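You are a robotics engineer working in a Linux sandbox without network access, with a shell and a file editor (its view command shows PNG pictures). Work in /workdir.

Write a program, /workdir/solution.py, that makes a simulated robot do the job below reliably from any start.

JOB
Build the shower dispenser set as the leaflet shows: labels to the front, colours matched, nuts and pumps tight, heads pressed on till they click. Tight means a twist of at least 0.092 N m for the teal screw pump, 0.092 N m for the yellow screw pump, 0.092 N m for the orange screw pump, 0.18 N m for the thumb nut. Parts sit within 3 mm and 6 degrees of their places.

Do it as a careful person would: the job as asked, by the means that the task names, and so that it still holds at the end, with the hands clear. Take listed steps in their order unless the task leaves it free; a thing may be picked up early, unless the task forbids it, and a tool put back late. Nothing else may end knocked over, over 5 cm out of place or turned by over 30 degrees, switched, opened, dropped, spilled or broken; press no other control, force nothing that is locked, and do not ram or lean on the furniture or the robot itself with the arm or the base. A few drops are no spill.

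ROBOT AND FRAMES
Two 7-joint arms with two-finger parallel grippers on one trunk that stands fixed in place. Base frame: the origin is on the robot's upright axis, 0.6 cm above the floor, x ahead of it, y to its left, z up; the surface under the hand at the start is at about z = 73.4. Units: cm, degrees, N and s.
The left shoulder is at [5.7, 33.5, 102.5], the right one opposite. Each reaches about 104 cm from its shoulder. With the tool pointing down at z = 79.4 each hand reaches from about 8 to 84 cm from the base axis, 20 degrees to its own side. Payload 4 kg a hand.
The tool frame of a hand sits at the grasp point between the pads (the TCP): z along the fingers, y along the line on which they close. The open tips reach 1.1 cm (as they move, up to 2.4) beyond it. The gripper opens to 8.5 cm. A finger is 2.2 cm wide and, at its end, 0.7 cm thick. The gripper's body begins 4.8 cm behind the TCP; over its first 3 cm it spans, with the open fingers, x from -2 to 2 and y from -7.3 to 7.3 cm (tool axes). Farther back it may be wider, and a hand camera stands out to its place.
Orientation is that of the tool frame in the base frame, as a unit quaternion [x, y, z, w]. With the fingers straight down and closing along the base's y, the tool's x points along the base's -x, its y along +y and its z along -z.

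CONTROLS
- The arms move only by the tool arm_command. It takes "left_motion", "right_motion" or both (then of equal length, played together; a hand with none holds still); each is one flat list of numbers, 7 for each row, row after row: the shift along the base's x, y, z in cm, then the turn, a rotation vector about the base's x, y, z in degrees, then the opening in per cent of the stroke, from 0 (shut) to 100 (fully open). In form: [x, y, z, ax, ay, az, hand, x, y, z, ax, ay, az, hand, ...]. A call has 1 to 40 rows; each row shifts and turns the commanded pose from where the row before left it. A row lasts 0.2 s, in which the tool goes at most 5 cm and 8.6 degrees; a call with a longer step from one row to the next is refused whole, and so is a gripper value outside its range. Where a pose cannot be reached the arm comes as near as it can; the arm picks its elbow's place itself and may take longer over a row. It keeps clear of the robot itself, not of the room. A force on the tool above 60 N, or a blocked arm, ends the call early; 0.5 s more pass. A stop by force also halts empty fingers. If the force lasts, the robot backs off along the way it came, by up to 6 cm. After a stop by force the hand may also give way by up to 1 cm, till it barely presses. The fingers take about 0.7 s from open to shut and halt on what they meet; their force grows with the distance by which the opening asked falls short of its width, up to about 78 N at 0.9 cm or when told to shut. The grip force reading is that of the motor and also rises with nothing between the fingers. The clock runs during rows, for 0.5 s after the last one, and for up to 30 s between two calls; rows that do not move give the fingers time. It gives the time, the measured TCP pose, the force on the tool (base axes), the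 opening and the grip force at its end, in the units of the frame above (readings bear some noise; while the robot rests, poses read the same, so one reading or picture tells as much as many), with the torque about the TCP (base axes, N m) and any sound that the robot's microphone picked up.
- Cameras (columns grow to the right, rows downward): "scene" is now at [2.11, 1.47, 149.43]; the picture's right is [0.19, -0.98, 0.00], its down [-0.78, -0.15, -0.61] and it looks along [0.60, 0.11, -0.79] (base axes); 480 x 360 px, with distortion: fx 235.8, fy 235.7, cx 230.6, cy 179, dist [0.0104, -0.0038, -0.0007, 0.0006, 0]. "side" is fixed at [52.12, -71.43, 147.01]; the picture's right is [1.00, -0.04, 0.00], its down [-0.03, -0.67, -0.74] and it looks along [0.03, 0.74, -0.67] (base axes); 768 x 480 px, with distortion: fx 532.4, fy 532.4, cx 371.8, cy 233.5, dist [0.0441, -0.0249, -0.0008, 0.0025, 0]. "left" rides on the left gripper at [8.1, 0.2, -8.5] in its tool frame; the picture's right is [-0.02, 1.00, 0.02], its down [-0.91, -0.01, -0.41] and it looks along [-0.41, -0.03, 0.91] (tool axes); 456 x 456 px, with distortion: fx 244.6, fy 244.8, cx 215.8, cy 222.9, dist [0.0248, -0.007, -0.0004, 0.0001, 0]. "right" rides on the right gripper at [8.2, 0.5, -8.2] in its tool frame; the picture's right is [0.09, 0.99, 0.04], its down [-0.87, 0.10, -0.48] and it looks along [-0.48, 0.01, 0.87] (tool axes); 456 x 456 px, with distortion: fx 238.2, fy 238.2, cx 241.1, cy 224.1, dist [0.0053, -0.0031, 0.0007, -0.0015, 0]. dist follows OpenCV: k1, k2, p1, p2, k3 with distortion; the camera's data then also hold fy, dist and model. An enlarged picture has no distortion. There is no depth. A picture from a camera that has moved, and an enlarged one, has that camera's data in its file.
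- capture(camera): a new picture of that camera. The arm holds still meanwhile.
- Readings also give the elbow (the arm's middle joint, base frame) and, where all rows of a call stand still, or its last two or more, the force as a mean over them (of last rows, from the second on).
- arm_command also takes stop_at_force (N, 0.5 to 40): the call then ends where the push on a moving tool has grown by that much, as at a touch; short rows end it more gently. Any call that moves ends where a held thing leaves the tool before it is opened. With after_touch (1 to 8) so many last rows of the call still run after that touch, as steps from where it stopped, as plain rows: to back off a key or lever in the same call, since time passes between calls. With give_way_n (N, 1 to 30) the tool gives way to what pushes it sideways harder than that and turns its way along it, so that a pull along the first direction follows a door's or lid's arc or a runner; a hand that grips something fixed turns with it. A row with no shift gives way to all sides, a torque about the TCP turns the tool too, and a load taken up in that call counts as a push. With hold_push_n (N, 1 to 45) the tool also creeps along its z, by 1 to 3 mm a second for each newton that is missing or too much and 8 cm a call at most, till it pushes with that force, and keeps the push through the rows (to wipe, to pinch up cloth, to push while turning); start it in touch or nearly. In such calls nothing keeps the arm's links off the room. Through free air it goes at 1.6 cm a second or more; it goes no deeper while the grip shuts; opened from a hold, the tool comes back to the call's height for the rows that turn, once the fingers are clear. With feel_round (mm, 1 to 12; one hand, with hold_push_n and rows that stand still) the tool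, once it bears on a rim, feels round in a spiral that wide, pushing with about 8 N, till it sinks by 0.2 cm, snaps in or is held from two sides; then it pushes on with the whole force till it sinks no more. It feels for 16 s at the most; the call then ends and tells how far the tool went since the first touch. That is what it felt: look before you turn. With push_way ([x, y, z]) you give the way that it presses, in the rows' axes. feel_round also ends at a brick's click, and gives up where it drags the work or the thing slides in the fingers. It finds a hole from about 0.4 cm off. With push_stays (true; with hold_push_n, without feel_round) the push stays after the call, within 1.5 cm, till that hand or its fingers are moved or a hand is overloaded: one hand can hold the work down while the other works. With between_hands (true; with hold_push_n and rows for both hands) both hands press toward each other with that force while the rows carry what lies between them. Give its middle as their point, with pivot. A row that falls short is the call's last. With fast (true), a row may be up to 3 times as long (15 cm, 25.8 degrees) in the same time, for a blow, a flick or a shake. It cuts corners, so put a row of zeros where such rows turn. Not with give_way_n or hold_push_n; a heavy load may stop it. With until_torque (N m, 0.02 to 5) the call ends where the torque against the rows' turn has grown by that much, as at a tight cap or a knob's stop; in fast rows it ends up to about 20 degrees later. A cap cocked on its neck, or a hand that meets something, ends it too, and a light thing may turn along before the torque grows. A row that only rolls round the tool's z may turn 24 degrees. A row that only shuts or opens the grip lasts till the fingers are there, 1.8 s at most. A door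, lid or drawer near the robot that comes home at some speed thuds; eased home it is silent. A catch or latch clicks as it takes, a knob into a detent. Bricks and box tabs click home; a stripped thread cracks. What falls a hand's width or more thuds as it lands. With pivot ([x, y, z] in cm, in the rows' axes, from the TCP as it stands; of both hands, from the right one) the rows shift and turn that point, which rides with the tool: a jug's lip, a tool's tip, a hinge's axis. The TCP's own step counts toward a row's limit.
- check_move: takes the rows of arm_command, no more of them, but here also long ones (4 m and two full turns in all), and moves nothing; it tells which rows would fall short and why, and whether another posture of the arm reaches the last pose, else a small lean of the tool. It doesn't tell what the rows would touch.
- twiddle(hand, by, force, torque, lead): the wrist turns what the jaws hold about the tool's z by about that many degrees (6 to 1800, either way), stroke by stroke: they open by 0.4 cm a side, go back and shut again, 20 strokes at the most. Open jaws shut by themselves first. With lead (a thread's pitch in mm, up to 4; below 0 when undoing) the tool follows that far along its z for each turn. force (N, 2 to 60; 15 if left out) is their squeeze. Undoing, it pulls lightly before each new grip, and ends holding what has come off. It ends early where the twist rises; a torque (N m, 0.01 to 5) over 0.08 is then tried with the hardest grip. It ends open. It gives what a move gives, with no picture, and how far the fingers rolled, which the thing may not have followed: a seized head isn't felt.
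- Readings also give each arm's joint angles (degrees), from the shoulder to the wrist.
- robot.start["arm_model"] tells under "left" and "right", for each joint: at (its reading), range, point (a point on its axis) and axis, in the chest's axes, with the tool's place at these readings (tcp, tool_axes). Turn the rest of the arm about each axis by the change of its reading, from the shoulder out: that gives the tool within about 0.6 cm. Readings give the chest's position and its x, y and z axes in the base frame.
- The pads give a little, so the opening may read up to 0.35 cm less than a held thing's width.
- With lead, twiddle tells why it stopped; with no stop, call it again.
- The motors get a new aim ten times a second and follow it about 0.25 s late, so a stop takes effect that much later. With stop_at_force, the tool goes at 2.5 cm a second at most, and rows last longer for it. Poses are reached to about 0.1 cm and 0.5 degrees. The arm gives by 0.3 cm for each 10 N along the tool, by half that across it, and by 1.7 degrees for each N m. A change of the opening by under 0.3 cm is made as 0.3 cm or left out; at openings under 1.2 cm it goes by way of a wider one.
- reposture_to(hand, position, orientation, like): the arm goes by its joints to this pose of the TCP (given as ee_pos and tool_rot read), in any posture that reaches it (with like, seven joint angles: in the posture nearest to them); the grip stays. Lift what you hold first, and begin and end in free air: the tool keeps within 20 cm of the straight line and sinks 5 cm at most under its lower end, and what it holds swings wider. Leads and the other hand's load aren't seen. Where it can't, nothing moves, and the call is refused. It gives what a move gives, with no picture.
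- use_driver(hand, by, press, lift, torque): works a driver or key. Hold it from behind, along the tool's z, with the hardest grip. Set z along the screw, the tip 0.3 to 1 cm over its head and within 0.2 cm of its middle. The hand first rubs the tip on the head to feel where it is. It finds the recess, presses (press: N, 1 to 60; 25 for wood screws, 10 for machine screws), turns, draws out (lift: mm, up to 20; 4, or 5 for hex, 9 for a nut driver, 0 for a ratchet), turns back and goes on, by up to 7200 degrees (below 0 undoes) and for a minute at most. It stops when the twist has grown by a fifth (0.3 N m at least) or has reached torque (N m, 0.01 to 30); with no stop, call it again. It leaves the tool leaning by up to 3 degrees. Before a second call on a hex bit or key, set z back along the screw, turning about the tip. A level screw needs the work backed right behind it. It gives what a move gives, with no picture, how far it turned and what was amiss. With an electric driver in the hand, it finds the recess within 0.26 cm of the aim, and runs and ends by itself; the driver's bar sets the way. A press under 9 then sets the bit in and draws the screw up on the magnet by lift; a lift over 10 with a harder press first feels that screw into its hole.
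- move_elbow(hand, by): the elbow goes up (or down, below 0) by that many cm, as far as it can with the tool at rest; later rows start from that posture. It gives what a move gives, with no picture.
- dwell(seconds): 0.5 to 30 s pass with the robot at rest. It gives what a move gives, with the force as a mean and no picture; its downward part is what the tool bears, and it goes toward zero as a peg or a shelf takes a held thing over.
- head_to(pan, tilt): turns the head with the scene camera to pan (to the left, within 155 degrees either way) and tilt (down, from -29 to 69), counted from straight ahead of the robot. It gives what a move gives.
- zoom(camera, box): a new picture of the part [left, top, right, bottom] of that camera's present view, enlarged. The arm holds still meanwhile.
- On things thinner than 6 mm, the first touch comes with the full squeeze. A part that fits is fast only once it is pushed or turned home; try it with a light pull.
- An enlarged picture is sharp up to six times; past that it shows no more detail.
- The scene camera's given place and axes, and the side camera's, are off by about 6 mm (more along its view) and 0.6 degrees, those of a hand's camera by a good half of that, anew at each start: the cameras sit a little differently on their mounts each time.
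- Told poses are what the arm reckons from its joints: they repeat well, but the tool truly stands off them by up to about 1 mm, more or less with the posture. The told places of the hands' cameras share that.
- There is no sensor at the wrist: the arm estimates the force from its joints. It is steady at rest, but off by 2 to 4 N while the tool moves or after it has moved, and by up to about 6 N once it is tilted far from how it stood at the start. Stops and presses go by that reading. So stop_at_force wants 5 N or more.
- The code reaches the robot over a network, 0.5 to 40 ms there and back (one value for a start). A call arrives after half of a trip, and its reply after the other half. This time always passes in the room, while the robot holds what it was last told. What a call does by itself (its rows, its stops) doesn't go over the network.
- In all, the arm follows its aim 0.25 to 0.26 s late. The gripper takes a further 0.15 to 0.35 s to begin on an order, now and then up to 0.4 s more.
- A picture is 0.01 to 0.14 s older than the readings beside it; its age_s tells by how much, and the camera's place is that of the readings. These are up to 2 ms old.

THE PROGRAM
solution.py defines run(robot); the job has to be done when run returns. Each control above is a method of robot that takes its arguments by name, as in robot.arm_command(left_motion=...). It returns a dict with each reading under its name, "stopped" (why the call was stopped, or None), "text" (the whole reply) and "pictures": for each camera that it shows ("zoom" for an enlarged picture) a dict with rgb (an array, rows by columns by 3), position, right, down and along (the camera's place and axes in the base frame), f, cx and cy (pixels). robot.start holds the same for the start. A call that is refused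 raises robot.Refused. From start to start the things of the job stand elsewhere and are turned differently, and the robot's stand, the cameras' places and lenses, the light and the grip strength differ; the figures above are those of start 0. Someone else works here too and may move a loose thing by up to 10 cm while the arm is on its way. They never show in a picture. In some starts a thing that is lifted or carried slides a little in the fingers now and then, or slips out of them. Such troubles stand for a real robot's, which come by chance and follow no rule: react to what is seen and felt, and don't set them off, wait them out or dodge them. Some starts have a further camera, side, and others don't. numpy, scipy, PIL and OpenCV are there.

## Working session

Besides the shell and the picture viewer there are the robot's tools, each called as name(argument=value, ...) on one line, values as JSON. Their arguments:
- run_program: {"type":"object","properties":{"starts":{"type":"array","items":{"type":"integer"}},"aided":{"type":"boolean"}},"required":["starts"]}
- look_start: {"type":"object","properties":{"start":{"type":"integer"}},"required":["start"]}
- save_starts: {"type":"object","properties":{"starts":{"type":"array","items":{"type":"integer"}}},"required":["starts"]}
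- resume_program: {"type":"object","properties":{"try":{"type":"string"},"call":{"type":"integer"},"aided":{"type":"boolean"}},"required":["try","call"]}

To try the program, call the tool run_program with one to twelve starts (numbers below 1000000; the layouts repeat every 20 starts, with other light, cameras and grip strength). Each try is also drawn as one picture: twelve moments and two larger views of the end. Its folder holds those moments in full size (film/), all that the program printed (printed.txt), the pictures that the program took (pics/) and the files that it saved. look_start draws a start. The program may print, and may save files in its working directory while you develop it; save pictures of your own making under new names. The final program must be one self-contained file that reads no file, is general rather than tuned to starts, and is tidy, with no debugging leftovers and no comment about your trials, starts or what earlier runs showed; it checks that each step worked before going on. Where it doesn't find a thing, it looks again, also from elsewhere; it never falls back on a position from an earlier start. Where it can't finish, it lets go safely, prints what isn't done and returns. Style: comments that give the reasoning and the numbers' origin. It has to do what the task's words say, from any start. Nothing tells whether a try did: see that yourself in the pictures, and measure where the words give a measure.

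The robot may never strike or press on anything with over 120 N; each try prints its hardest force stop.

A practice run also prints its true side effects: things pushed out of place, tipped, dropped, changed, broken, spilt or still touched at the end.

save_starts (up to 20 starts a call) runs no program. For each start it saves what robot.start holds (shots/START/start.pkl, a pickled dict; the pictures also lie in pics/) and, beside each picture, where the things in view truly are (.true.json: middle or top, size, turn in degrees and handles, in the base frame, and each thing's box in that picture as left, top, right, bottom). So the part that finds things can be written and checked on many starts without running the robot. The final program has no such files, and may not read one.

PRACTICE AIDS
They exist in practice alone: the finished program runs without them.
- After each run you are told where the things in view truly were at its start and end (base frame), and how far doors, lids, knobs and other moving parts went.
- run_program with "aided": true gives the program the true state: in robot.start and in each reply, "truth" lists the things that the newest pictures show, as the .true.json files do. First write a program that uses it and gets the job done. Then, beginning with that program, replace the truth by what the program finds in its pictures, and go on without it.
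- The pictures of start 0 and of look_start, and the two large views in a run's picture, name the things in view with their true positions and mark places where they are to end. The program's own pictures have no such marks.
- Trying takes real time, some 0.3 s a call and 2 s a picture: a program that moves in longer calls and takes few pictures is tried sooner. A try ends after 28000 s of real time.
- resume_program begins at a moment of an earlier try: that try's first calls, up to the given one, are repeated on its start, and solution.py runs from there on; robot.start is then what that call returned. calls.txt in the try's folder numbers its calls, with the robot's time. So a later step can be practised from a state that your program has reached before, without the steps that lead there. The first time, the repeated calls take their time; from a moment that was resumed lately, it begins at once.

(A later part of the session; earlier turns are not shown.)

```bash
cd /workdir && cat src/e_find.py && cat src/d_shapes.py
```

```text
# ---------------------------------------------------------------- finding things

TABLE_RGB = np.array([0.76, 0.72, 0.61])        # the table's beige in white light
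# Lowest and highest hue, saturation and value, once the picture is scaled to give the table that colour.
# The ranges take in both lit and shaded faces; where they overlap, the shapes tell the things apart.
PAINTS = {
    "teal": ((140, 0.24, 0.2), (215, 2, 2)),
    "yellow": ((44, 0.36, 0.35), (85, 2, 2)),
    "orange": ((5, 0.47, 0.4), (42, 2, 2)),
    "brass": ((25, 0.4, 0.25), (60, 2, 2)),
    "wood": ((28, 0.29, 0.45), (56, 0.57, 2)),
    "purple": ((235, 0.15, 0.1), (335, 2, 2)),
    "black": ((-99, -1, 0.08), (999, 0.3, 0.46)),
    "grey": ((-99, -1, 0.5), (999, 0.17, 2)),
    "white": ((-99, -1, 0.68), (999, 0.15, 2)),
}
PAINT_BLEND = (12, 0.06, 0.12)      # the widths over which a paint fades out at those limits


class Paints:
    """The colours in a picture. Every camera has its own cast, so they are judged against that of the bare table."""

    def __init__(self, rgb, table_rgb):
        self.rgb, self.gain = rgb, np.float32(TABLE_RGB / np.maximum(table_rgb, 1))

    @functools.lru_cache(1)
    def hsv(self):
        return cv2.cvtColor(cv2.GaussianBlur(self.rgb * self.gain, (0, 0), 1.0), cv2.COLOR_RGB2HSV)

    @functools.lru_cache(3)
    def __getitem__(self, paint):
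        """A map of how much each pixel looks like the paint (0 to 1)."""
        likeness = 1
        for channel, low, high, blend in zip(np.moveaxis(self.hsv(), 2, 0), *PAINTS[paint], PAINT_BLEND):
            likeness *= np.clip(np.minimum(channel - low, high - channel) / blend + 0.5, 0, 1)
        return likeness

    def tint(self, pixels):
        """The median colour at these pixels, as a vector: its direction is the hue, its length the saturation."""
        columns, rows = pixels.astype(int).T
        return np.median([saturation * heading(hue) for hue, saturation, _ in self.hsv()[rows, columns]], 0)


def median_colour(views, points):
    return np.median(np.vstack([sample(view.rgb, view.project(points))[view.shows(points)] for view in views]), 0)


def painted(view, paint, points):
    """How much the view shows the paint at each of these points; 0 where it doesn't show the point."""
    return sample(view.paints[paint], view.project(points)) * view.shows(points)


def scored(body, views, paint):
    """The body and its score: the share of its edges found, less if it lacks its paint or is mostly hidden."""
    weights = [(body.trace(view)[3], body.shape.outline(body.local(view.pose.p))[2]) for view in views]
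    seen, whole = np.sum(weights, 2).T
    shares = np.array([polish(body, [view], np.zeros(7), body.pose.p, np.zeros(7))[1] for view in views])
    # A false fit may lie on other things' edges in some views, but not in all: the harmonic mean heeds the worst.
    share = 1 / np.average(1 / (shares + 0.02), weights=seen * (shares > 0) + 1e-6) - 0.02
    colour = max(painted(view, paint, body(body.shape.core)).mean() for view in views)
    return body, share * np.sqrt(colour) * min(1, 1.6 * seen.sum() / max(whole.sum(), 1))


def rated(body, views, doubt, paint):
    """The body fitted to the views, and its score."""
    return scored(align(body, views, doubt, paint=paint)[0], views, paint)


def likeliest(guesses, count, period):
    """The best few of these pairs of score and pose, none of them close to a better one."""
    poses = []
    for score, pose in sorted(guesses, key=lambda guess: -guess[0]):
        if len(poses) == count or score < 0.3:
            break
        if all(norm(pose.p - other.p) > 3 or angle_between(pose, other, period) > 25 for other in poses):
            poses.append(pose)
    return poses


def level_guesses(body, span, paint, views, feet):
    """Scores and poses of the body, turned by up to `span` and set on these places, wherever its paint shows.

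    `feet` gives the places for a spacing.
    """
    radius = norm((body.corners - body.middle)[:, :2]).max()
    step = np.clip(radius / 10, 0.4, 2.0)
    yaws = np.arange(0, span or 1, np.degrees(1.5 * step / radius))     # each moves its far end by little over a step
    spots = feet(step) + (body.middle[2] - body.foot) * UP
    # Its upper parts may hide its middle, so the paint only has to be near.
    reach = 1 + int(2 * step + (body.corners[:, 2].max() - body.middle[2]) / 2)
    nearby = [cv2.dilate(view.paints[paint], np.ones((9, 9), np.uint8), iterations=reach) for view in views]
    spots = spots[np.any([sample(near, view.project(spots)) > 0.5 for near, view in zip(nearby, views)], 0)]
    shown = np.array([view.shows(spots) for view in views])
    tiles = np.round(spots[:, :2] / 20) @ [1, 1000]      # within 20 cm a thing looks much the same
    for tile, yaw in itertools.product(np.unique(tiles[shown.any(0)]), yaws):
        chosen = (tiles == tile) & shown.any(0)
        places = spots[chosen]
        pose = body.pose.turned(yaw * UP, body.middle).moved(places.mean(0) - body.middle)
        changes = np.pad(places - places.mean(0), ((0, 0), (0, 4)))
        scores = np.average([match(body.at(pose), view.behind([]), changes, pose.p, 0.6 * step, paint, most=80)
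                             for view in views], 0, shown[:, chosen])
        for k in np.argsort(-scores)[:40]:
            yield scores[k], pose.moved(changes[k, :3])


def painted_spots(paint, views, cells, free):
    """The middle of the largest lump of free cells that the views agree to have this paint, if there is one."""
    shown = sum(view.shows(cells) for view in views)
    coloured = sum(painted(view, paint, cells) > 0.4 for view in views)
    lumps, count = ndimage.label((coloured == shown) & (shown > 1) & free)
    return [cells[lumps == 1 + np.bincount(lumps.ravel())[1:].argmax()].mean(0)] if count else []


def tumbled_guesses(body, lies, paint, views, middle):
    """Scores and poses of the body about this middle: in its usual lies, and turned any way."""
    turns = [turn(yaw * UP) @ turn(lie) for lie in ((0, 0, 0), *lies) for yaw in range(0, 360, 12)]
    changes = np.random.default_rng(0).uniform(-1, 1, (80, 7)) * [1.2, 1.2, 2, 0, 0, 0, 0]
    blur = 0.08 * norm(body.corners - body.middle).max()
    for R in [*turns, *Rotation.random(400, 0).as_matrix()]:
        guess = body.at(Pose(middle - body.at(Pose(R=R)).middle, R))
        scores = np.mean([match(guess, view.behind([]), changes, middle, blur, paint, most=60) for view in views], 0)
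        yield scores.max(), guess.pose.moved(changes[scores.argmax(), :3])


# ---------------------------------------------------------------- shapes
#
# The gripper's measures are the stated ones, filled in from what the cameras show of it.

def pads_shape(width):
    """The edges of both finger pads that the hand's own camera sees, in the tool frame."""
    shape, tip = Shape(), tip_reach(width)
    heel, bend = tip - 3.75, tip - 0.5
    for side in (-1, 1):
        face, seam, back = (side * (width / 2 + depth) for depth in (0, 0.16, 0.665))
        for x, y in ((1.095, seam), (1.095, back), (-1.11, face)):
            shape.line((x, y, heel), (x, y, bend), 20)
        shape.line((-0.6, face, tip), (0.6, face, tip), 10)
        shape.line((0.595, face, bend), (0.595, back, bend), 10, 1, 0.5, (1, 0, 1))
        shape.line((1.095, seam, heel), (1.095, back, heel), 10)
        shape.line((-1.11, face, heel), (-1.11, seam, heel), 3)
    return shape


@functools.cache
def hand_balls(width):
    """Balls (rows of centre and radius) that cover the fingers, their links, the palm, the wrist and the camera."""
    tip, half = tip_reach(width), width / 2
    rods = [((0, 0, -11), (0, 0, -14), 4.2), ((0, 0, -17), (0, 0, -31), 5.0),
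            ((8.3, 0, -10), (7, 0, -13), 3.0), ((6, -2.5, -18), (6, 2.5, -18), 3.0)]
    for side in (-1, 1):
        rods += [((0, side * (half + 0.55), tip - 1.4), (0, side * (half + 0.85), tip - 3.6), 0.62),
                 ((side * 2.7, -1.8, -8.7), (side * 2.7, 1.8, -8.7), 1.6)]
        for x in (-0.75, 0, 0.75):
            rods.append(((x, side * (half + 0.33), tip - 0.4), (x, side * (half + 0.33), tip - 3.6), 0.35))
        for x in (-0.8, 0.8):
            knuckle = (x, side * (half + 2.3), tip - 5.2)
            rods += [((x, side * (half + 1), tip - 4.8), knuckle, 0.9), (knuckle, (x, side * 5.8, -8), 0.9)]
    return np.array([[*centre, radius] for a, b, radius in rods
                     for centre in np.linspace(a, b, int(norm(np.subtract(a, b)) / radius / 1.3) + 2)])


def hand_shape(width):
    """What the gripper hides from its camera, in the tool frame."""
    shape, tip = Shape(), tip_reach(width)
    shape.box(3.7, 4.2, -31.0, -7.5)
    for side in (-1, 1):
        shape.box(1.1, 0.34, tip - 3.8, tip, (0, side * (width / 2 + 0.33)))
        shape.box(0.8, 0.75, tip - 3.8, tip - 0.5, (0, side * (width / 2 + 0.75)))
        shape.box(1.9, 1.7, -8.0, tip - 3.8, (0, side * (width / 2 + 1.7)))
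    return shape


# The parts' measures (cm) were taken from close pictures of a set whose stand is 25.14 cm long.
# Sets differ by one common factor, which is fitted on the stand. Each frame has its origin in
# the middle of the part's foot, and the front toward -y.
PLATE = 0.98                        # top of the stand's plate: floor of the pockets and of the dish's frame
DISH_Y, ROW_Y = -2.906, 2.81        # middle lines of the dish, and of the pockets and posts
PITCH, POST_X = 6.19, 11.026        # from the middle pocket to the outer ones, and to the posts
DISH_FLOOR = 0.38
BAR_SEAT, BAR_THICK, STUD_TOP = 9.96, 0.5, 11.5
NECK_TOP = 10.81
RACK_TOP, REST_TOP = 9.87, 1.4      # where the pumps hang and the bar lies, as they are laid out
STEM_TOP, TUBE = 3.29, 8.5          # above and below a pump's origin, which is at the foot of its collar
PUMP_SEAT, HEAD_SEAT = 10.53, 12.92


def walls(shape, half_x, half_y, thick, top, at=(0, 0)):
    """Four walls round a hollow with these inner half sides."""
    for side in (-1, 1):
        shape.box(half_x + thick, thick / 2, 0, top, (at[0], at[1] + side * (half_y + thick / 2)))
        shape.box(thick / 2, half_y + thick, 0, top, (at[0] + side * (half_x + thick / 2), at[1]))


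def lattice(xs, ys, zs):
    return np.array(list(itertools.product(xs, ys, zs)), float)


def stand_shape():
    """A plate with the dish's frame, three pockets, and two posts with studs.

    The floor is as dark as the stand, which is told from it by the bare table all round.
    """
    shape = Shape(lattice((-11.7, -10, 10, 11.7), (-5, -3, -1, 1, 5), [PLATE]),
                  np.vstack([lattice((-15.5, 15.5), (-5, 0, 5), [0]), lattice((-12, -6, 0, 6, 12), (-9, 9), [0])]))
    shape.frame(12.57, 5.894, PLATE, (40, 24), rounding=0.19)
    shape.frame(12.57, 5.894, 0, (20, 12), rounding=0.19, facing=-1, weight=0.5)
    shape.box(12.47, 5.8, 0.05, PLATE - 0.04)
    shape.frame(8.8, 2.205, 1.17, (20, 8), (0, DISH_Y), 0.4)
    shape.frame(9.08, 2.485, 1.35, (20, 8), (0, DISH_Y), 0.4)
    walls(shape, 8.8, 2.205, 0.28, 1.17, (0, DISH_Y))
    for x in (-PITCH, 0, PITCH):
        shape.frame(2.576, 2.576, 3.49, (8, 8), (x, ROW_Y), 0.6)
        shape.frame(2.278, 2.278, 3.336, (8, 8), (x, ROW_Y), 0.4)
        walls(shape, 2.278, 2.278, 0.298, 3.336, (x, ROW_Y))
    for x in (-POST_X, POST_X):
        shape.drum(0.573, PLATE, BAR_SEAT, 20, (x, ROW_Y))
        shape.ring(0.573, BAR_SEAT, 16, (x, ROW_Y))
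        shape.drum(0.293, BAR_SEAT, STUD_TOP - 0.1, 6, (x, ROW_Y))
        shape.ring(0.19, STUD_TOP, 8, (x, ROW_Y))
    return shape


def dish_shape():
    shape = Shape(lattice(np.linspace(-8, 8, 9), (-1.4, 0, 1.4), [0.9]), lattice((-8, -4, 0, 4, 8), (-5, 5), [0]))
    shape.frame(8.703, 2.131, 1.37, (40, 16))
    shape.frame(8.41, 1.835, 1.27, (40, 16), weight=0.7)
    shape.frame(8.675, 2.1, 0.03, (30, 12), weight=0.5)
    shape.frame(8.41, 1.835, DISH_FLOOR, (30, 12), weight=0.4)
    walls(shape, 8.41, 1.835, 0.28, 1.27)
    shape.box(8.41, 1.835, 0, DISH_FLOOR)
    return shape


def grid_shape():
    """Three slats on two battens."""
    shape = Shape(lattice(np.linspace(-7.8, 7.8, 9), (-1.248, 0, 1.248), [1.3]))
    for y in (-1.248, 0, 1.248):
        shape.frame(8.26, 0.47, 1.33, (20, 8), (0, y))
        shape.frame(8.26, 0.47, 0.42, (14, 4), (0, y), 0.4)
        shape.box(8.26, 0.47, 0.42, 1.33, (0, y))
    for x in (-6.73, 6.73):
        shape.frame(0.56, 1.77, 0.02, (4, 8), (x, 0), 0.5)
        shape.box(0.56, 1.77, 0, 0.42, (x, 0))
        for y in (-0.624, 0.624):       # the battens as they show between the slats
            shape.frame(0.56, 0.06, 0.42, (0, 6), (x, y))
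    return shape


def bar_shape():
    """A flat strip with three holes for the necks and two for the studs."""
    shape = Shape(lattice((-11.8, -9.5, -8.3, -3.1, 3.1, 8.3, 9.5, 11.8), (-1.3, 0, 1.3), [BAR_THICK]),
                  lattice((-12, -6, 0, 6, 12), (-4.5, 4.5), [0]))
    shape.frame(12.266, 1.92, BAR_THICK, (50, 14))
    shape.frame(12.266, 1.92, 0, (40, 10), weight=0.5)
    shape.box(12.266, 1.92, 0, BAR_THICK)
    for x in (-PITCH, 0, PITCH):
        shape.ring(1.252, BAR_THICK, 30, (x, 0))
    for x in (-POST_X, POST_X):
        shape.ring(0.358, BAR_THICK, 16, (x, 0))
    return shape


def flask_shape():
    """A square body with rounded edges, and a neck."""
    shape = Shape(np.vstack([lattice((-1.3, 0, 1.3), (-1.3, 0, 1.3), [8.8]), lattice((-1.3, 1.3), (-1.3, 1.3), [1])]))
    half, rounding, shoulder = 2.21, 0.66, 8.98
    flat = half - rounding
    shape.frame(half, half, shoulder, (12, 12), rounding=rounding)
    shape.frame(half, half, 0, (8, 8), rounding=rounding, facing=-1, weight=0.4)
    for x, y in itertools.product((-flat, flat), repeat=2):
        shape.line((x, y, rounding), (x, y, shoulder - rounding), 20, 1, rounding, (x, y, 0))
    shape.box(half, flat, rounding, shoulder - rounding)
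    shape.box(flat, half, rounding, shoulder - rounding)
    shape.box(flat, flat, 0, shoulder)
    shape.drum(1.165, shoulder, NECK_TOP, 8)
    shape.ring(1.128, NECK_TOP, 24)
    shape.ring(0.912, NECK_TOP, 24)
    return shape


def nut_shape():
    shape = Shape(lattice((-0.55, 0.55), (-0.55, 0.55), (0.3, 1.1)))
    shape.drum(1.18, 0, 1.16, 6)
    for z, weight in ((1.16, 1.0), (0, 0.5)):
        shape.ring(1.2, z, 48, weight=weight)
        shape.ring(0.396, z, 24, weight=weight)
    return shape


def pump_shape():
    """A collar, with the stem above it and the dip tube below."""
    shape = Shape(np.vstack([lattice((-0.88, 0.88), (-0.88, 0.88), [0.5]), lattice((-0.7, 0.7), (-0.7, 0.7), [1.5])]))
    shape.drum(1.43, 0, 1.54, 8)
    shape.drum(1.252, 1.54, 1.74, 0)
    shape.ring(1.43, 0, 48, weight=0.6)
    shape.ring(1.43, 1.54, 48)
    shape.ring(1.252, 1.74, 48, weight=0.4)
    shape.drum(0.39, 1.74, STEM_TOP - 0.1, 10)
    shape.ring(0.39, 1.74, 16)
    shape.ring(0.39, STEM_TOP - 0.1, 16, weight=0.6)
    shape.drum(0.55, -1.6, 0, 4, weight=0.6)
    shape.drum(0.22, -TUBE, -2.0, 14, weight=0.6)
    shape.ring(0.22, -TUBE, 4, weight=0.4)
    return shape


def head_shape():
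    """A cap with a spout."""
    shape = Shape(np.vstack([lattice((-0.55, 0.55), (-0.55, 0.55), (0.4, 1.6)),
                             lattice([0], (-1.7, -2.3, -2.9), [1.4])]))
    shape.drum(1.053, 0, 1.70, 8)
    shape.drum(0.917, 1.70, 1.83, 0)
    shape.ring(1.053, 0, 40, weight=0.5)
    shape.ring(0.53, 0, 16, weight=0.5)
    shape.ring(1.053, 1.70, 40, weight=0.5)
    shape.ring(0.917, 1.83, 40)
    for x, z in itertools.product((-1, 1), repeat=2):
        shape.line((0.238 * x, -1.2, 1.37 + 0.153 * z), (0.238 * x, -3.15, 1.37 + 0.153 * z), 14, 1, 0.12, (x, 0, z))
    for z in (-1, 1):
        shape.line((-0.238, -3.15, 1.37 + 0.153 * z), (0.238, -3.15, 1.37 + 0.153 * z), 5, 1, 0.12, (0, -1, z))
    shape.box(0.33, 1.11, 1.125, 1.615, (0, -2.11))
    return shape


def rack_shape():
    """The wooden rack in which the pumps hang: a foot, two cheeks and a shelf."""
    shape = Shape(lattice((-8.5, -3.1, 3.1, 8.5), (-1.5, 0, 1.5), [RACK_TOP]))
    for half_y, foot, top in ((3.33, 0, 0.97), (2.1, 9.16, RACK_TOP)):
        shape.frame(9.19, half_y, top, (30, 10))
        shape.frame(9.19, half_y, foot, (20, 6), weight=0.5)
        shape.box(9.19, half_y, foot, top)
    for x in (-1, 1):
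        shape.box(0.49, 2.1, 0, RACK_TOP, (8.7 * x, 0))
        for y in (-2.1, 2.1):
            shape.line((9.19 * x, y, 1), (9.19 * x, y, 9.2), 12)
            shape.line((8.21 * x, y, 1), (8.21 * x, y, 9.2), 12)
    return shape


def rest_shape():
    """The wooden rest on which the lock bar is laid out."""
    shape = Shape(lattice((-8.9, 8.9), (-2.3, 0, 2.3), [REST_TOP]))
    for x in (-8.9, 8.9):
        shape.frame(0.6, 2.97, REST_TOP, (6, 20), (x, 0))
        shape.box(0.6, 2.97, 0, REST_TOP, (x, 0))
    shape.frame(8.3, 0.75, 0.42, (30, 0))
    shape.box(8.3, 0.75, 0, 0.42)
    return shape


def leaflet_shape():
    """The board lies in the x-y plane, its lower edge along x."""
    shape = Shape(np.vstack([lattice((-17, -2, 18), (2, 5, 8), [0]), lattice((-13.5, -4.5, 4.5), [23.5], [0])]))
    shape.frame(19.72, 14.1, 0, (40, 30), (0, 14.1))
    shape.frame(6.8, 3.15, 0, (24, 12), (9.5, 4.3))        # the dark view from above
    shape.box(19.72, 14.1, -4, 0, (0, 14.1))
    return shape


def carton_shape():
    """The carton of refill pouches: purple, but for a label over the lower part of its front."""
    shape = Shape(lattice((-5, -2.5, 0, 2.5, 5), (-3, 0, 2.5), [14.5]))
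    for z, weight in ((0, 0.5), (15.6, 1.0)):
        shape.frame(6.63, 3.75, z, (14, 10), weight=weight)
    for x, y in itertools.product((-6.63, 6.63), (-3.75, 3.75)):
        shape.line((x, y, 0), (x, y, 15.6), 14)
    shape.line((-6.63, -3.75, 12.5), (6.63, -3.75, 12.5), 14)
    shape.box(6.63, 3.75, 0, 15.6)
    return shape
```

```bash
cd /workdir && cat t49.py; echo ------; cat t45.py; echo ------; cat t40.py; echo -----; cat env.py; echo ----; cat /tmp/t.py
```

```text
from env import *
from multiprocessing import Pool
d='runs/048_start228'
def load(ns):
    job=restore(Fake(),'/workdir/runs/049_start228/state_orange_flask.pkl'); b=job.bench; part=job.things['lock bar']; part.body=None
    views=[]
    for n in ns:
        p=pic(f'{d}/pics/{n:03d}_zoom.png'); told=told_pose(p)
        arm=max(job.arms,key=lambda a:(told@a.told_mount.inv()).tilt)
        v=View(p,told@arm.correction,told@arm.told_mount.inv(),8.5); v.screens=[*b.bodies(),Body(hand_shape(8.5),v.tool)]; views.append(v)
    job.tell_colours(views)
    c=np.mean([v.on_level([[228,228]],b.table)[0] for v in views],0)
    return job,part,views,c+lattice((-13,13),(-13,13),[0]),job.seat_pose(Pose(dict(job.steps())['lock bar']))
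def one(ns):
    job,part,views,region,seat=load(ns); t=time.process_time()
    body,q=job.recognise(part,views,region,seat)
    if body is None: return '%s none'%(ns,),[draw(v) for v in views]
    return '%s %.2f %s leaflet gap %.1f %.0fs'%(ns,q,pp(body.pose),job.things['leaflet'].body.distance(body.middle[None])[0],time.process_time()-t),[draw(v,body) for v in views]
if __name__=='__main__':
  ims=[]
  with Pool(2) as p:
    for s,im in p.imap(one,[(236,238,240),(243,245,247),(258,260,262),(265,267,269),(286,288,290),(324,326,328),(345,347,349)]): print(s,flush=True); ims+=im
  sheet(ims,cols=6,size=280)
------
from env import *
def overs(d):
    fs=sorted(glob.glob(d+'/pics/*zoom.json'),key=lambda f:int(f.split('/')[-1].split('_')[0]))
    n=[int(f.split('/')[-1].split('_')[0]) for f in fs if json.load(open(f))['position'][2]>140]
    return n[::6]
if __name__=='__main__':
  ims=[]
  for d in ('runs/048_start228','runs/049_start228'):
    for first in overs(d)[:3 if '048' in d else 1]:
        job=restore(Fake(),'/workdir/runs/049_start228/state_%s.pkl'%('ready' if first<50 else 'orange_flask')); b=job.bench
        view=over_from(d,first)
        seen,_=align(b.stand,[view],[2.5,2.5,1.5,0,0,2,0]); view.pose=b.stand.pose@seen.pose.inv()@view.pose
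        bar=job.things['lock bar']; true=bar.body; bar.body=None
        if first<50: job.things['rest'].body=None
        views=[view.behind(b.bodies())]
        body=Body(BAR.shape,Pose(),b.stand.size)
        g=sorted(level_guesses(body,180,'grey',views,functools.partial(b.feet,AREA,b.stand.size*BAR.perch)),key=lambda g:-g[0])
        top=likeliest(g,60,180); sc={id(p):s for s,p in g}
        print(d,first,'true rated %.2f'%rated(true,views,sliding(BAR,true.pose,1.3,12),'grey')[1],'paint %.2f'%painted(view,'grey',true(BAR.shape.core)).mean(),sample(view.paints.hsv(),view.project(true(BAR.shape.core))).mean(0))
        print('  rank',[(k,round(float(sc[id(p)]),2)) for k,p in enumerate(top) if norm(p.p-true.pose.p)<3],'top',[round(float(sc[id(p)]),2) for p in top[:16]])
        fits=job.locate_lying(bar,views,False); print('  ',[(pp(x.pose),round(float(s),2)) for x,s in sorted(fits,key=lambda f:-f[1])[:2]])
        if len(ims)<2: ims+=[draw(view,*[body.at(p) for p in top[:15]]),np.uint8(255*view.paints['grey'])[...,None].repeat(3,2)]
  sheet(ims,cols=1)
------
from env import *
from multiprocessing import Pool
def one(a):
    run,n,true=a
    job,part,views,region,seat=load_insp(run,n)
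    b,q=job.recognise(part,views,region,seat); s='%s %d true %d: %.2f tilt %.0f |'%(run,n,true,q,b.pose.tilt)
    for _ in range(0):
        r=b.at(b.pose.turned(180*b.pose.R[:,1],b.corners.mean(0)))
        b,q=rated(r,views,[.2,.2,.2,2,2,2,0],part.paint); s+=' tilt %.0f %.2f'%(b.pose.tilt,q)
    import resource; return s+" %d MB"%(resource.getrusage(resource.RUSAGE_SELF).ru_maxrss>>10)
with Pool(2) as p:
    for r in p.imap(one,[('034_start161',12,0),('034_start161',23,2),('034_start161',32,0),('034_start161',41,0),('034_start161',3,2),('033_start165',9,0),('033_start165',14,0),('033_start172',9,0),('033_start161',14,2),('033_start161',19,2),('033_start161',34,2),('017_start1',81,0),('017_start1',43,0),("024_start110",154,9),("024_start110",122,9),("024_start110",87,9),("033_start172",56,1),("033_start172",65,2)]): print(r,flush=True)
-----
import glob,sys
for _f in sorted(glob.glob('/workdir/src/*.py'))+['/workdir/dev/common.py']:
    exec(compile(open(_f).read(),_f,'exec'))
def sheet(ims,out='pics/m.png',cols=4,size=None,labels=None):
    ims=[cv2.resize(i,(size,int(size*i.shape[0]/i.shape[1])),interpolation=cv2.INTER_AREA if size<i.shape[1] else cv2.INTER_CUBIC) if size else i for i in ims]
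    w=max(i.shape[1] for i in ims);h=max(i.shape[0] for i in ims)
    W=np.zeros((h*((len(ims)+cols-1)//cols),w*min(cols,len(ims)),3),np.uint8)
    for k,i in enumerate(ims):
        i=np.ascontiguousarray(i).copy(); cv2.putText(i,str(labels[k] if labels else k),(3,14),0,0.5,(255,0,0),1)
        W[k//cols*h:k//cols*h+i.shape[0],k%cols*w:k%cols*w+i.shape[1]]=i
    cv2.imwrite(out,W[...,::-1])
def gam(i,g=0.6): return (255*(i/255.)**g).astype(np.uint8)
np.set_printoptions(precision=3,suppress=True,linewidth=170)
import json,os
def pic(path):
    d=json.load(open(path.replace('.png','.json'))); d['rgb']=cv2.imread(path)[...,::-1].copy(); return d
def over_from(folder,first):
    ps=[pic(f'{folder}/pics/{k:03d}_zoom.png') for k in range(first,first+6)]
    v=mosaic([View(p,told_pose(p)) for p in ps])
    v.paints=Paints(v.rgb, median_colour([v], lattice(range(45, 80, 2), range(-25, 50, 2), [74.0])))
    return v
def draw(v,*bs,k=None):
    k=k or (2 if v.rgb.shape[1]<700 else 1)
    im=cv2.resize((255*(v.rgb/255.)**0.75).astype(np.uint8),None,fx=k,fy=k,interpolation=cv2.INTER_CUBIC)
    for b in bs:
        if b is None: continue
        _,pix,_,w=b.trace(v)
        for p in pix[w>0]: cv2.circle(im,tuple(int(x) for x in np.round(((p+.5)*k-.5)*16)),10*k,(255,0,0),-1,cv2.LINE_AA,4)
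    return im
class Fake:
    class Refused(Exception): pass
    def __init__(self): self.start={}
_CALLS=[0]
_s=open('/workdir/dev/log.py').read(); exec(_s[_s.index('def restore('):_s.index('def quiet')])
def load_insp(run,n):
    path=f'/workdir/runs/{run}/insp{n:03d}.pkl'; vs,name,region,st=pickle.load(open(path,'rb'))
    job=restore(Fake(),path,st); part=job.things[name]; views=[loadv(d) for d in vs]
    for v in views: v.screens=[*job.bench.bodies(part.body),Body(hand_shape(v.width),v.tool)]
    job.tell_colours(views)
    return job,part,views,region,job.seat_pose(Pose(dict(job.steps())[name]))
def pp(p): return '%s yaw %.0f tilt %.0f'%(p.p.round(2),p.yaw,p.tilt)
----
from t49 import *
job,part,views,region,seat=load((345,347,349))
for n in (236,258,286,324,345,347,349):
    told=told_pose(pic(f'{d}/pics/{n:03d}_zoom.png')); print(n,[(a.side,round(float((told@a.told_mount.inv()).tilt),2),(told@a.told_mount.inv()).p.round(2)) for a in job.arms])
print([(turn_of(a.correction.R),a.correction.p) for a in job.arms],job.bench.table)
```

```bash
cd /workdir && cat src/h_job.py
```

```text
# ---------------------------------------------------------------- the job

NIP = 14            # degrees at the end of a stroke that are kept for trying whether a screw part is tight
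FIRM_PUSH = 44      # N: a push fit takes up to about 36, and the reading may be 6 off


class Job(Lookout):
    """Takes the parts and builds them in."""

    def __init__(self, robot):
        super().__init__(robot)
        self.last_seen = self.arms[0].pose.p        # where the search for a lost part begins

    def take_hold(self, part, grasp):
        """Grip the part, looking at it from high up and again just over it: it may have been moved meanwhile."""
        bench, arm = self.bench, grasp.arm
        hold, part.tried = part.body.pose.inv() @ grasp.tool, (*part.tried, grasp.tool)
        self.travel(arm, bench.cruising(arm, grasp.tool))
        if arm.opening < STROKE:
            arm.grip(STROKE)
        self.look(arm, part, 2.0, 12)
        tool = part.body.pose @ hold
        over = part.body.corners[:, 2].max() + 0.4 - lowest_tip(tool, grasp.width)
        arm.move(arm.drawn_in(tool.raised(over + 0.5)))
        self.look(arm, part, 0.5, 3)
        tool = bench.off_floor(part.body.pose @ hold, grasp.width, part.body)
        arm.grip(grasp.width + grasp.spare)
        arm.settle(arm.drawn_in(tool.raised(over)), 0.1)
        # The force reading drifts while the arm moves, so a first stop may be a false one.
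        if not (arm.feel_to(tool, 0.5) or arm.feel_to(tool, 0.2)):
            if arm.pose.p[2] - tool.p[2] > 0.35:        # nearer than that, the tips have only touched the table
                raise Setback("a finger met something on the way down")
            tool = tool.at_height(arm.pose.p[2] + 0.1)
        arm.settle(tool, 0.06)
        # They close in two steps, because fingers that shut on nothing would reach down into the table.
        for opening in (grasp.width - 0.6, 0):
            arm.grip(opening)
            if abs(arm.width - grasp.width) > min(0.3, 0.7 * grasp.width):      # the pads give by about that much
                raise Setback("the fingers did not close on it squarely")
        arm.load, arm.source, part.body = part.body.at(arm.pose.inv() @ part.body.pose), part.body.pose, None

    def pick(self, part, grasp):
        arm = grasp.arm
        self.take_hold(part, grasp)
        if not arm.feel_to(arm.pose.raised(part.kind.lift_at(arm.source)), 0.5, 15):
            self.let_go(arm, part)
            raise Setback("it did not come up")

    def see_load(self, arm, kind):
        """See how the part sits in the fingers now. Returns whether it was seen."""
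        # The fit is made in a frame between the pads, with y along the closing line and z along the part's axis.
        frame = Pose([0, 0, 1.5], turn([0, bearing(arm.load.pose.R[[2, 0], 2]), 0]))
        view = self.view_of(arm, arm.load, arm.pose(arm.load.around(0.8)))
        views, load = [view.within(view.tool @ frame)], arm.load.at(frame.inv() @ arm.load.pose)
        # Flat sides lie square on the pads, but what is held by a round neck or body can spin.
        spin = 20 if kind in (HEAD, FLASK) and arm.width < 3 else 2 * bool(kind.period)
        still, share = align(load, views, [0.2, 0.2, 0.05, 1, 2, spin, 0], np.zeros(3))
        # It can slide two ways between the pads, and pitch. One picture tells that poorly, so it has to be evident.
        slid, slid_share = best_of(align(still, views, [far, 0.1, far, 1, 16 * far, spin, 0], np.zeros(3))
                                   for far in (0.5, 1.3))
        if max(share, slid_share) > 0.3:
            arm.load = load.at(frame @ (slid if slid_share > share + 0.05 else still).pose)
        return max(share, slid_share) > 0.3

    def see_stand(self, arm, kind, seat):
        """See exactly where the stand is from the hand that is about to put something into it.

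        The parts in it have some play; an enlarged view of the seat makes the one that matters count the most.
        """
        stand, radius = self.bench.stand, abs(kind.shape.corners[:, 0]).max() + 1.5
        near_seat = stand(seat.p + lattice((-radius, radius), (-radius, radius), (-1.5, 1.5)))
        views = [self.view_of(arm, stand), self.view_of(arm, stand, near_seat)]
        still, share = align(stand, views, [0.3, 0.3, 0, 0, 0, 0, 0])
        moved, moved_share = align(stand, views, [2, 2, 0, 0, 0, 8, 0], stand(seat.p))
        if max(share, moved_share) < 0.3:
            raise Setback("the stand has moved")
        self.bench.stand = moved if moved_share > share + 0.06 else still

    def seat_pose(self, seat):
        """A seat, which is given in the stand's model, in the base frame."""
        stand = self.bench.stand
        return Pose(stand(seat.p), stand.pose.R @ seat.R)

    def let_go(self, arm, part, by=0.9):
        """Open by a little only, since other parts are close; but past 1.2 cm, under which the jaws overshoot."""
        part.body, arm.load = arm.load.at(arm.pose @ arm.load.pose), None
        arm.grip(max(arm.width + by, 1.3))

    def withdraw(self, arm, body):
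        """Lift the open fingers clear of the body."""
        rise = body.corners[:, 2].max() + 1.2 - lowest_tip(arm.pose, arm.width)
        arm.feel_to(arm.drawn_in(arm.pose.raised(rise)), 0.5, 15)

    def set_down(self, arm, part, place):
        """Put the load down on the table, in this pose."""
        def aim():
            return self.bench.off_floor(place @ arm.load.pose.inv(), arm.width, arm.load.at(place))

        lift = part.kind.lift_at(place)
        self.travel(arm, aim().raised(lift + 1))
        self.see_load(arm, part.kind)
        arm.move(aim().raised(lift - 0.5), step=1)
        arm.settle(aim().raised(lift - 0.5))
        arm.feel_to(aim().raised(0.05), 0.15, 8)
        self.let_go(arm, part, 1.5)
        self.withdraw(arm, part.body)
        part.body = part.body.at(place)

    def put_back(self, arm, part):
        """Set the load down where it came from or, if that has failed, at the easiest free place."""
        bench, (place, arm.source) = self.bench, (arm.source, None)

        def is_clear(pose):
            return bench.room(pose(arm.load(arm.load.shape.samples[:, :3]))).min() > 0.3

        # It has to come straight up out of whatever it is in; if it doesn't, it is left there.
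        rise = next(by for by in itertools.count() if is_clear(arm.pose.raised(by)))
        if rise:
            arm.feel_to(arm.pose.raised(rise + 0.5), 0.5, 20)
        if not is_clear(arm.pose):
            return self.let_go(arm, part)
        if place is None:
            places = bench.free_places(part, arm.load.at(arm.pose @ arm.load.pose), int(part.kind is PUMP))
            place = min(places, key=lambda place: strain(arm, place @ arm.load.pose.inv(), 3))
        self.set_down(arm, part, place)

    def fetch(self, part, seats):
        """Take up the part so that it can go into one of the seats, setting it down on the way if need be."""
        bench, kind = self.bench, part.kind
        for _ in range(6):
            level, goals = upset(part.body.pose) * (kind is not PUMP), [self.seat_pose(seat) for seat in seats]
            if level or (kind is FLASK and not self.read_label(part)):
                grasp = bench.plan_move(part, bench.free_places(part, part.body, max(level - 1, 0)), False)
            else:
                grasp = bench.plan_move(part, goals, True)
            self.pick(part, grasp)
            if grasp.goal in goals:
                return grasp.arm, seats[goals.index(grasp.goal)]
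            self.set_down(grasp.arm, part, grasp.goal)
        raise Setback("it does not come to lie so that it can be put in")

    def aim(self, arm, seat):
        """The tool pose that has the load in its seat."""
        return self.seat_pose(seat) @ arm.load.pose.inv()

    def insert(self, arm, part, seat):
        """Carry the load to its seat, put it in and let go."""
        kind, above = part.kind, seat.raised(part.kind.entry + 0.4)
        self.travel(arm, self.aim(arm, above).raised(1.1))
        for _ in range(3):
            if not self.see_load(arm, kind):
                raise Setback("it has shifted too far in the fingers")
            self.see_stand(arm, kind, seat)
            arm.move(self.aim(arm, above), step=1)
            arm.settle(self.aim(arm, above))
            if self.press_on(arm, part, seat) if kind is HEAD else self.lower(arm, kind, seat.raised(kind.drop)):
                proud = (arm.pose.p[2] - self.aim(arm, seat).p[2]) * bool(kind.lead)
                self.let_go(arm, part, 0.5 if kind is GRID else 0.9)
                part.body = part.body.at(self.seat_pose(seat).raised(proud))
                if kind is HEAD and not part.fast:
                    raise Setback("it has not clicked")
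                return
            arm.feel_to(arm.pose.at_height(self.aim(arm, above).p[2] + 1.1), 0.5, 20)
        raise Setback("it does not go in")

    def lower(self, arm, kind, seat):
        """Feel the part down into its seat; on a rim, try a little to each side. Returns whether it is in."""
        # A pump's thin tube has plenty of room in the neck; only the last 1.6 cm have to be true.
        if kind is PUMP and arm.feel_to(self.aim(arm, seat).raised(1.8), 0.5):
            arm.settle(self.aim(arm, seat).raised(1.8))
        # The seats leave about 0.1 cm of play, and the aim is good to about as much.
        nudges = [Pose()] * 2 + [Pose(0.13 * heading(angle)) for angle in (0, 180, 120, 300, 240, 60)]
        if kind is BAR:     # with one end on its stud, the other may miss by twice that
            nudges += [upright((0, 0, 0), yaw) for yaw in (0.5, -0.5, 1, -1)]
        for k, nudge in enumerate(nudges):
            if k == 1:
                self.see_load(arm, kind)
            aim = self.aim(arm, seat @ nudge)
            if k > 1:
                arm.settle(aim.at_height(arm.pose.p[2] + 0.2))
            # A screw part is set right down on its thread; a pump's may begin up to a lead higher.
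            arm.feel_to(aim.raised(-0.3 if kind.lead else 0.03), 0.12, 9 if k else 6)
            if arm.pose.p[2] - aim.p[2] < (0.6 if kind is PUMP else 0.25):
                return True
        return False

    def press_on(self, arm, part, seat):
        """Press a head onto its stem till it clicks. Returns whether it has gone on, if only part of the way."""
        clicks = self.link.clicks
        arm.feel_to(self.aim(arm, seat), 0.1, 5)
        # Once it has clicked it turns only with the pump, so its spout has to point the right way first.
        self.see_load(arm, HEAD)
        aim, part.fast = self.aim(arm, seat), self.link.clicks > clicks
        if angle_between(aim, arm.pose, 360) > 3 or norm((aim.p - arm.pose.p)[:2]) > 0.25:
            return part.fast
        asked, push, stopped = arm.pose.p, 0.0, None
        while not (part.fast or stopped) and push < FIRM_PUSH and asked[2] > aim.p[2] - 5:
            # The arm gives by 0.6 to 1.4 cm for each 10 N, the more the farther it reaches, and it lets up
            # when it has given by 3 cm. So just short of that, what is left of the push comes in one step.
            given = arm.pose.p[2] - asked[2]
            deeper = np.clip(given * (FIRM_PUSH / max(push, 1) - 1), 0.4, 2.2) if given > 2.5 else 0.4
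            shift = np.r_[aim.p[:2] - arm.pose.p[:2], -deeper]
            stopped = arm.send([np.r_[shift, 0, 0, 0]])["stopped"]
            asked, push, part.fast = asked + shift, arm.reading("contact_force")[2], self.link.clicks > clicks
        if not stopped:
            arm.send([np.r_[arm.pose.p - asked, 0, 0, 0] / 5] * 5)      # ease off, so as not to spring on opening
        return part.fast or arm.pose.p[2] - aim.p[2] < HEAD.entry - 0.15

    def press_again(self, part, seat):
        """Grip a head that sticks part of the way on, and press it once more. Returns the arm that did it."""
        grasp = self.bench.plan(part, part.body.pose, [self.seat_pose(seat)], True)
        if grasp is None:
            raise Setback("neither arm can get at it")
        self.take_hold(part, grasp)
        self.press_on(grasp.arm, part, seat)
        self.let_go(grasp.arm, part)
        return grasp.arm

    def screw(self, part, seat, at_hand):
        """Turn the part home, while the other hand keeps the light stand from turning. Returns the arm that did it."""
        proud = max(0, part.body.pose.p[2] - seat.p[2])
        grasp, stroke, brace = self.bench.plan_screwing(part, proud, at_hand)
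        arm, helper, part.tried = grasp.arm, brace.arm, (*part.tried, brace.way[-1])
        if arm is at_hand and min(arm.pose.tilt, grasp.tool.tilt) > 177:        # it only has to roll round the part
            arm.move(grasp.tool)
        else:
            if at_hand:
                self.withdraw(at_hand, part.body)
            self.travel(arm, arm.drawn_in(grasp.tool.at_height(part.body.corners[:, 2].max() + 3.2)))
            arm.grip(STROKE)
            believed = part.body.pose.p
            self.look(arm, part, 0.4, 0, max(0, proud - part.kind.drop))      # it may have sunk when it was let go
            grasp.tool = grasp.tool.moved(part.body.pose.p - believed)
            proud = max(0, part.body.pose.p[2] - seat.p[2])
            arm.grip(grasp.width + 1.2)
            arm.slip_to(grasp.tool)
        clear, beside, against = brace.way
        helper.grip(STROKE)
        self.cruise(helper, clear)
        helper.slip_to(beside)
        helper.settle(against, 0.06)
        self.turn_home(part, grasp, stroke, proud)
        helper.move(beside, clear, step=1)
        self.park(helper)
        return arm

    def turn_home(self, part, grasp, stroke, proud):
        """Screw the part, which stands `proud` over its seat, down in strokes, till it is surely tight."""
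        arm, lead, twists = grasp.arm, part.kind.lead * part.body.size, [0.0]
        lowest, home = grasp.tool.raised(-proud), part.body.pose.raised(-proud)
        axis = grasp.tool.inv()(part.body(part.kind.holds[0].point))
        tight = max(part.kind.tight, 0.14)      # less can't be told from a part that turns freely
        to_go = 360 * proud / lead + 1000       # the thread may need up to two turns to catch
        doubt = 0.15 + max(0, proud - part.kind.drop)       # of its height: within that it may be home at any moment
        while to_go > 0:
            arm.settle(lowest.raised(proud), 0.06, 2)
            went, far = 0.0, proud > lead * stroke / 360 + doubt
            if twists[-1] < tight:
                arm.grip(grasp.width - 0.35)        # about half the hardest grip is enough to run it down
                if far:
                    went = -arm.swivel(axis, -stroke, -lead * stroke / 360)
                else:
                    went = self.wind(arm, axis, stroke - NIP, lead, proud)
                proud = max(0, proud - lead * went / 360)
                part.body, part.fast = part.body.at(home.raised(proud)), True
            if far or (proud and went > stroke - 2 * NIP):
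                arm.grip(grasp.width + 0.8)
            else:
                twists.append(self.nip_up(arm, axis, grasp.width))
            # One measurement is good to 0.07 N m: it has to be three times that over the mark, or come twice.
            if twists[-1] > tight + 0.2 or min(twists[-2:]) > tight:
                return
            arm.swivel(axis, went)
            to_go -= went + NIP
        raise Setback("it does not get tight")

    def wind(self, arm, axis, angle, lead, proud):
        """Turn in short steps till the twist rises, following the thread by `proud` at most. Returns the angle.

        Between slipping pads the part would roll sideways and take the stand along. A stop by torque
        is no help: it turns the hand back a little, and so undoes the part.
        """
        went, twists = 0.0, [arm.twist] * 2
        while went < angle - 4 and twists[-1] < np.median(twists[-6:-1]) + 0.2:
            step = min(16, angle - went)
            went -= arm.swivel(axis, -step, -lead * step / 360 * (lead * went / 360 < proud))
            twists.append(arm.twist)
        return went

    def nip_up(self, arm, axis, width):
        """With the hardest grip turn on in small steps, let go and turn back. Returns the highest twist taken."""
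        def twist_after(angle):
            arm.swivel(axis, angle)
            return arm.twist

        arm.grip(0)
        wound, went = [arm.twist], 0
        # A tight part takes 0.2 N m more for each degree. Far more than is asked might strip the thread.
        while went < NIP and wound[-1] < 0.5:
            step = 2 if wound[-1] < 0.25 else 1
            wound.append(twist_after(-step))
            went += step
        held = abs(arm.width - width) < 0.35
        arm.grip(width + 0.8)
        if not held:
            raise Setback("it has slid out from between the pads")
        zero = np.mean([twist_after(went / 4 + wag) for wag in (1, -1, 1, -1)])
        # Each move puts the reading off anew, by 0.06 N m, so the highest of n is about 0.04 ln n too high.
        return max(wound) - 0.04 * np.log(len(wound)) - zero

    def sits(self, part, place, slack=0.0):
        """Whether the part is in its seat, within the job's 0.3 cm and 6 degrees, or at most `slack` above it."""
        seat, pose = self.seat_pose(Pose(place)), part.body.pose
        off = pose.p - seat.p
        return (norm(off[:2]) < 0.3 and -0.3 < off[2] < 0.28 + slack
                and angle_between(seat, pose, part.kind.period) < 6)

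    def check(self, arm, part, place):
        """Look at the part and the stand from two sides, or from three if in doubt."""
        bench, seat = self.bench, self.bench.stand.pose.inv() @ part.body.pose
        seat.p = np.array(place)
        # Telling the height takes viewpoints 60 degrees apart; at full stretch, the arm at hand doesn't have them.
        if sum(viewer is arm for viewer, _ in self.viewpoints(part.body.pose.p, [12])) < 4:
            arm = next(self.go_round(part.body.pose.p, (7, 12), np.zeros(3)))
        arm.move(bench.cruising(arm, arm.pose))
        arm.grip(STROKE)
        options = [pose for _, pose in self.viewpoints(part.body.pose.p, (12, 7, 2), [arm])]
        front = bench.stand.pose.R[:, 1] * -0.4 * (part.kind is FLASK)
        doubt = [0.4, 0.4, 0.6, 3, 3, 25 if part.kind is HEAD else 4 * bool(part.kind.period), 0]
        wide, close = [], []

        def merit(pose):
            """A good viewpoint is well away from the earlier ones, in front of a label, and quick to reach."""
            eye = pose(arm.mount.p)
            apart = min(12, *(norm(eye - view.pose.p) for view in close))
            return apart + front @ eye - abs(arm.roll(pose) - arm.roll_now) / 100

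        for _ in range(3):
            wide.append(self.view_of(arm, bench.stand, bench.stand.around(0.5)))
            close.append(self.view_of(arm, part.body, part.body.around(1.0)))
            if len(close) > 1:
                self.refit_stand(wide)
                part.body, share = align(part.body.at(self.seat_pose(seat)), close, doubt)
                if part.kind is FLASK:
                    votes = sum(self.label_votes(part, view) for view in close)
                    if votes[0] < -0.2 or votes[1:].max() > max(0.2, votes[0]):
                        raise Setback("its label is not at the front")
                if share > 0.35 and self.sits(part, place):
                    return
            if len(close) < 3 and options:
                self.travel(arm, max(options, key=merit))
        raise Setback("it does not sit right")

    def install(self, part, place):
        """Do whatever is still needed for the part to sit at this place on the stand, and check it."""
        kind, arm = part.kind, None
        if part.body is None or part in self.doubtful:
            self.find(part, self.last_seen, self.seat_pose(Pose(place)))
        self.last_seen = part.body.pose.p
        # Pulling at a part that is fast would lift the whole stand.
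        part.fast = part.fast and norm(part.body.pose.p - self.bench.stand(place)) < 1.5
        in_place = part.fast or self.sits(part, place, (kind.drop + kind.lead) * bool(kind.lead))
        if in_place and kind is FLASK:
            in_place = self.read_label(part) and abs(wrap(part.body.pose.yaw - self.bench.stand.pose.yaw)) < 45
        if kind is HEAD and not part.fast and self.sits(part, place, 0.45):
            arm = self.press_again(part, Pose(place))
        elif in_place:
            part.body = part.body.at(self.seat_pose(Pose(place)).at_height(part.body.pose.p[2]))
        else:
            period = 360 if kind is FLASK else kind.period or 30
            arm, seat = self.fetch(part, [upright(place, yaw) for yaw in range(0, 360, period)])
            self.insert(arm, part, seat)
        self.last_seen = part.body.pose.p
        if kind.lead:
            arm = self.screw(part, self.seat_pose(Pose(place)), arm)
        if arm:
            self.withdraw(arm, part.body)
        self.check(arm, part, place)
        stand = self.bench.stand
        self.bench.stand = Body(stand.shape.holding(kind.shape, np.array(place)), stand.pose, stand.size)
        self.bench.things.remove(part)

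    def steps(self):
        """The parts and their places on the stand, in the leaflet's order."""
        row = list(zip(self.order, (-PITCH, 0, PITCH)))
        return [("drip dish", (0, DISH_Y, PLATE)), ("bamboo grid", (0, DISH_Y, PLATE + DISH_FLOOR)),
                *((f"{colour} flask", (x, ROW_Y, PLATE)) for colour, x in row),
                ("lock bar", (0, ROW_Y, BAR_SEAT)),
                ("first thumb nut", (-POST_X, ROW_Y, BAR_SEAT + BAR_THICK)),
                ("second thumb nut", (POST_X, ROW_Y, BAR_SEAT + BAR_THICK)),
                *((f"{colour} pump", (x, ROW_Y, PUMP_SEAT)) for colour, x in row),
                *((f"{colour} head", (x, ROW_Y, HEAD_SEAT)) for colour, x in row)]

    def clear_hands(self, part):
        """Put back what is held, and lift the open fingers out of whatever they are at."""
        for arm in self.arms:
            if arm.load is not None:
                self.put_back(arm, part)
            if arm.opening < min(arm.width + 0.3, STROKE):
                arm.grip(max(arm.width + 0.8, 1.3))
            if arm.pose.p[2] < self.bench.table + HEADROOM:
                ends = [arm.drawn_in(arm.pose.raised(3)), arm.pose.backed(3)]
                room = [self.bench.clearance(next(arm.legs([end], 0.7))[1:], arm.width).min() for end in ends]
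                arm.feel_to(ends[np.argmax(room)], 0.5, 25)

    def persist(self, part, place):
        """Install the part; after a setback, take stock of the table and try again."""
        for attempt in range(12):
            try:
                if attempt:
                    self.clear_hands(part)
                    self.doubtful.add(part)
                    self.survey()
                return self.install(part, place)
            except Setback as setback:
                print(f"{part.name}: {setback}")
                if isinstance(setback, Slip):
                    self.last_seen = setback.place
        raise Setback(f"the {part.name} could not be fitted")

    def get_ready(self):
        """Calibrate the cameras and find everything."""
        for _ in range(4):
            try:
                for arm in self.arms:
                    self.calibrate(arm)
                return self.survey()
            except Setback as setback:
                print(setback)
        raise Setback("the things could not be made out")

    def unfitted(self):
        names = [name for name, _ in self.steps()] if self.order else self.things
        return [thing for thing in map(self.things.get, names) if thing in self.bench.things and thing.kind.holds]

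    def stand_back(self):
        """Put down what is still held, and take both hands away from the work."""
        for _ in range(3):
            try:
                self.clear_hands(next(iter(self.unfitted()), None))
                return self.park_both()
            except Setback as setback:
                print(setback)


def run(robot):
    job = Job(robot)
    try:
        job.get_ready()
        for name, place in job.steps():
            job.persist(job.things[name], place)
    except Exception as trouble:        # whatever it is, the hands must end safely
        print(f"Giving up: {trouble}")
    job.stand_back()
    left = [part.name for part in job.unfitted()]
    print("Not fitted: " + ", ".join(left) if left else "The set is built.")
```

```bash
cd /workdir && cp /tmp/t.py t50.py && python t50.py; grep -n "345_\|pics/345\|zoom" runs/048_start228/calls.txt | sed -n 1,3p; cat runs/048_start228/printed.txt; head -3 runs/048_start228/calls.txt | cut -c1-300
```

```text
236 [('left', 179.83, array([60.76, 12.12, 95.03])), ('right', 179.78, array([60.26, 12.72, 95.04]))]
258 [('left', 179.47, array([56.82, -3.7 , 94.95])), ('right', 179.72, array([56.58, -2.96, 94.97]))]
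286 [('left', 179.65, array([67.75, 11.09, 94.97])), ('right', 179.31, array([68.42, 11.48, 94.98]))]
324 [('left', 179.9, array([70.52, 21.68, 95.04])), ('right', 179.52, array([71.28, 21.82, 95.05]))]
345 [('left', 179.8, array([34.5 , 44.34, 95.03])), ('right', 179.82, array([34.99, 44.94, 95.05]))]
347 [('left', 179.89, array([44.76, 42.52, 95.05])), ('right', 179.56, array([45.44, 42.13, 95.06]))]
349 [('left', 179.63, array([32.25, 31.92, 95.04])), ('right', 179.41, array([31.58, 32.31, 95.05]))]
[(array([ 0.058,  0.32 , -0.114]), array([0.475, 0.137, 0.088])), (array([ 0.209,  0.022, -0.204]), array([-0.069,  0.174, -0.102]))] 74.96794148379519
2:2 1.3 s zoom
3:3 1.3 s zoom
5:5 2.2 s zoom
lock bar: there is no room to set it down
lock bar: there is no room to set it down
The set is built.
1 1.2 s arm_command
2 1.3 s zoom
3 1.3 s zoom
```

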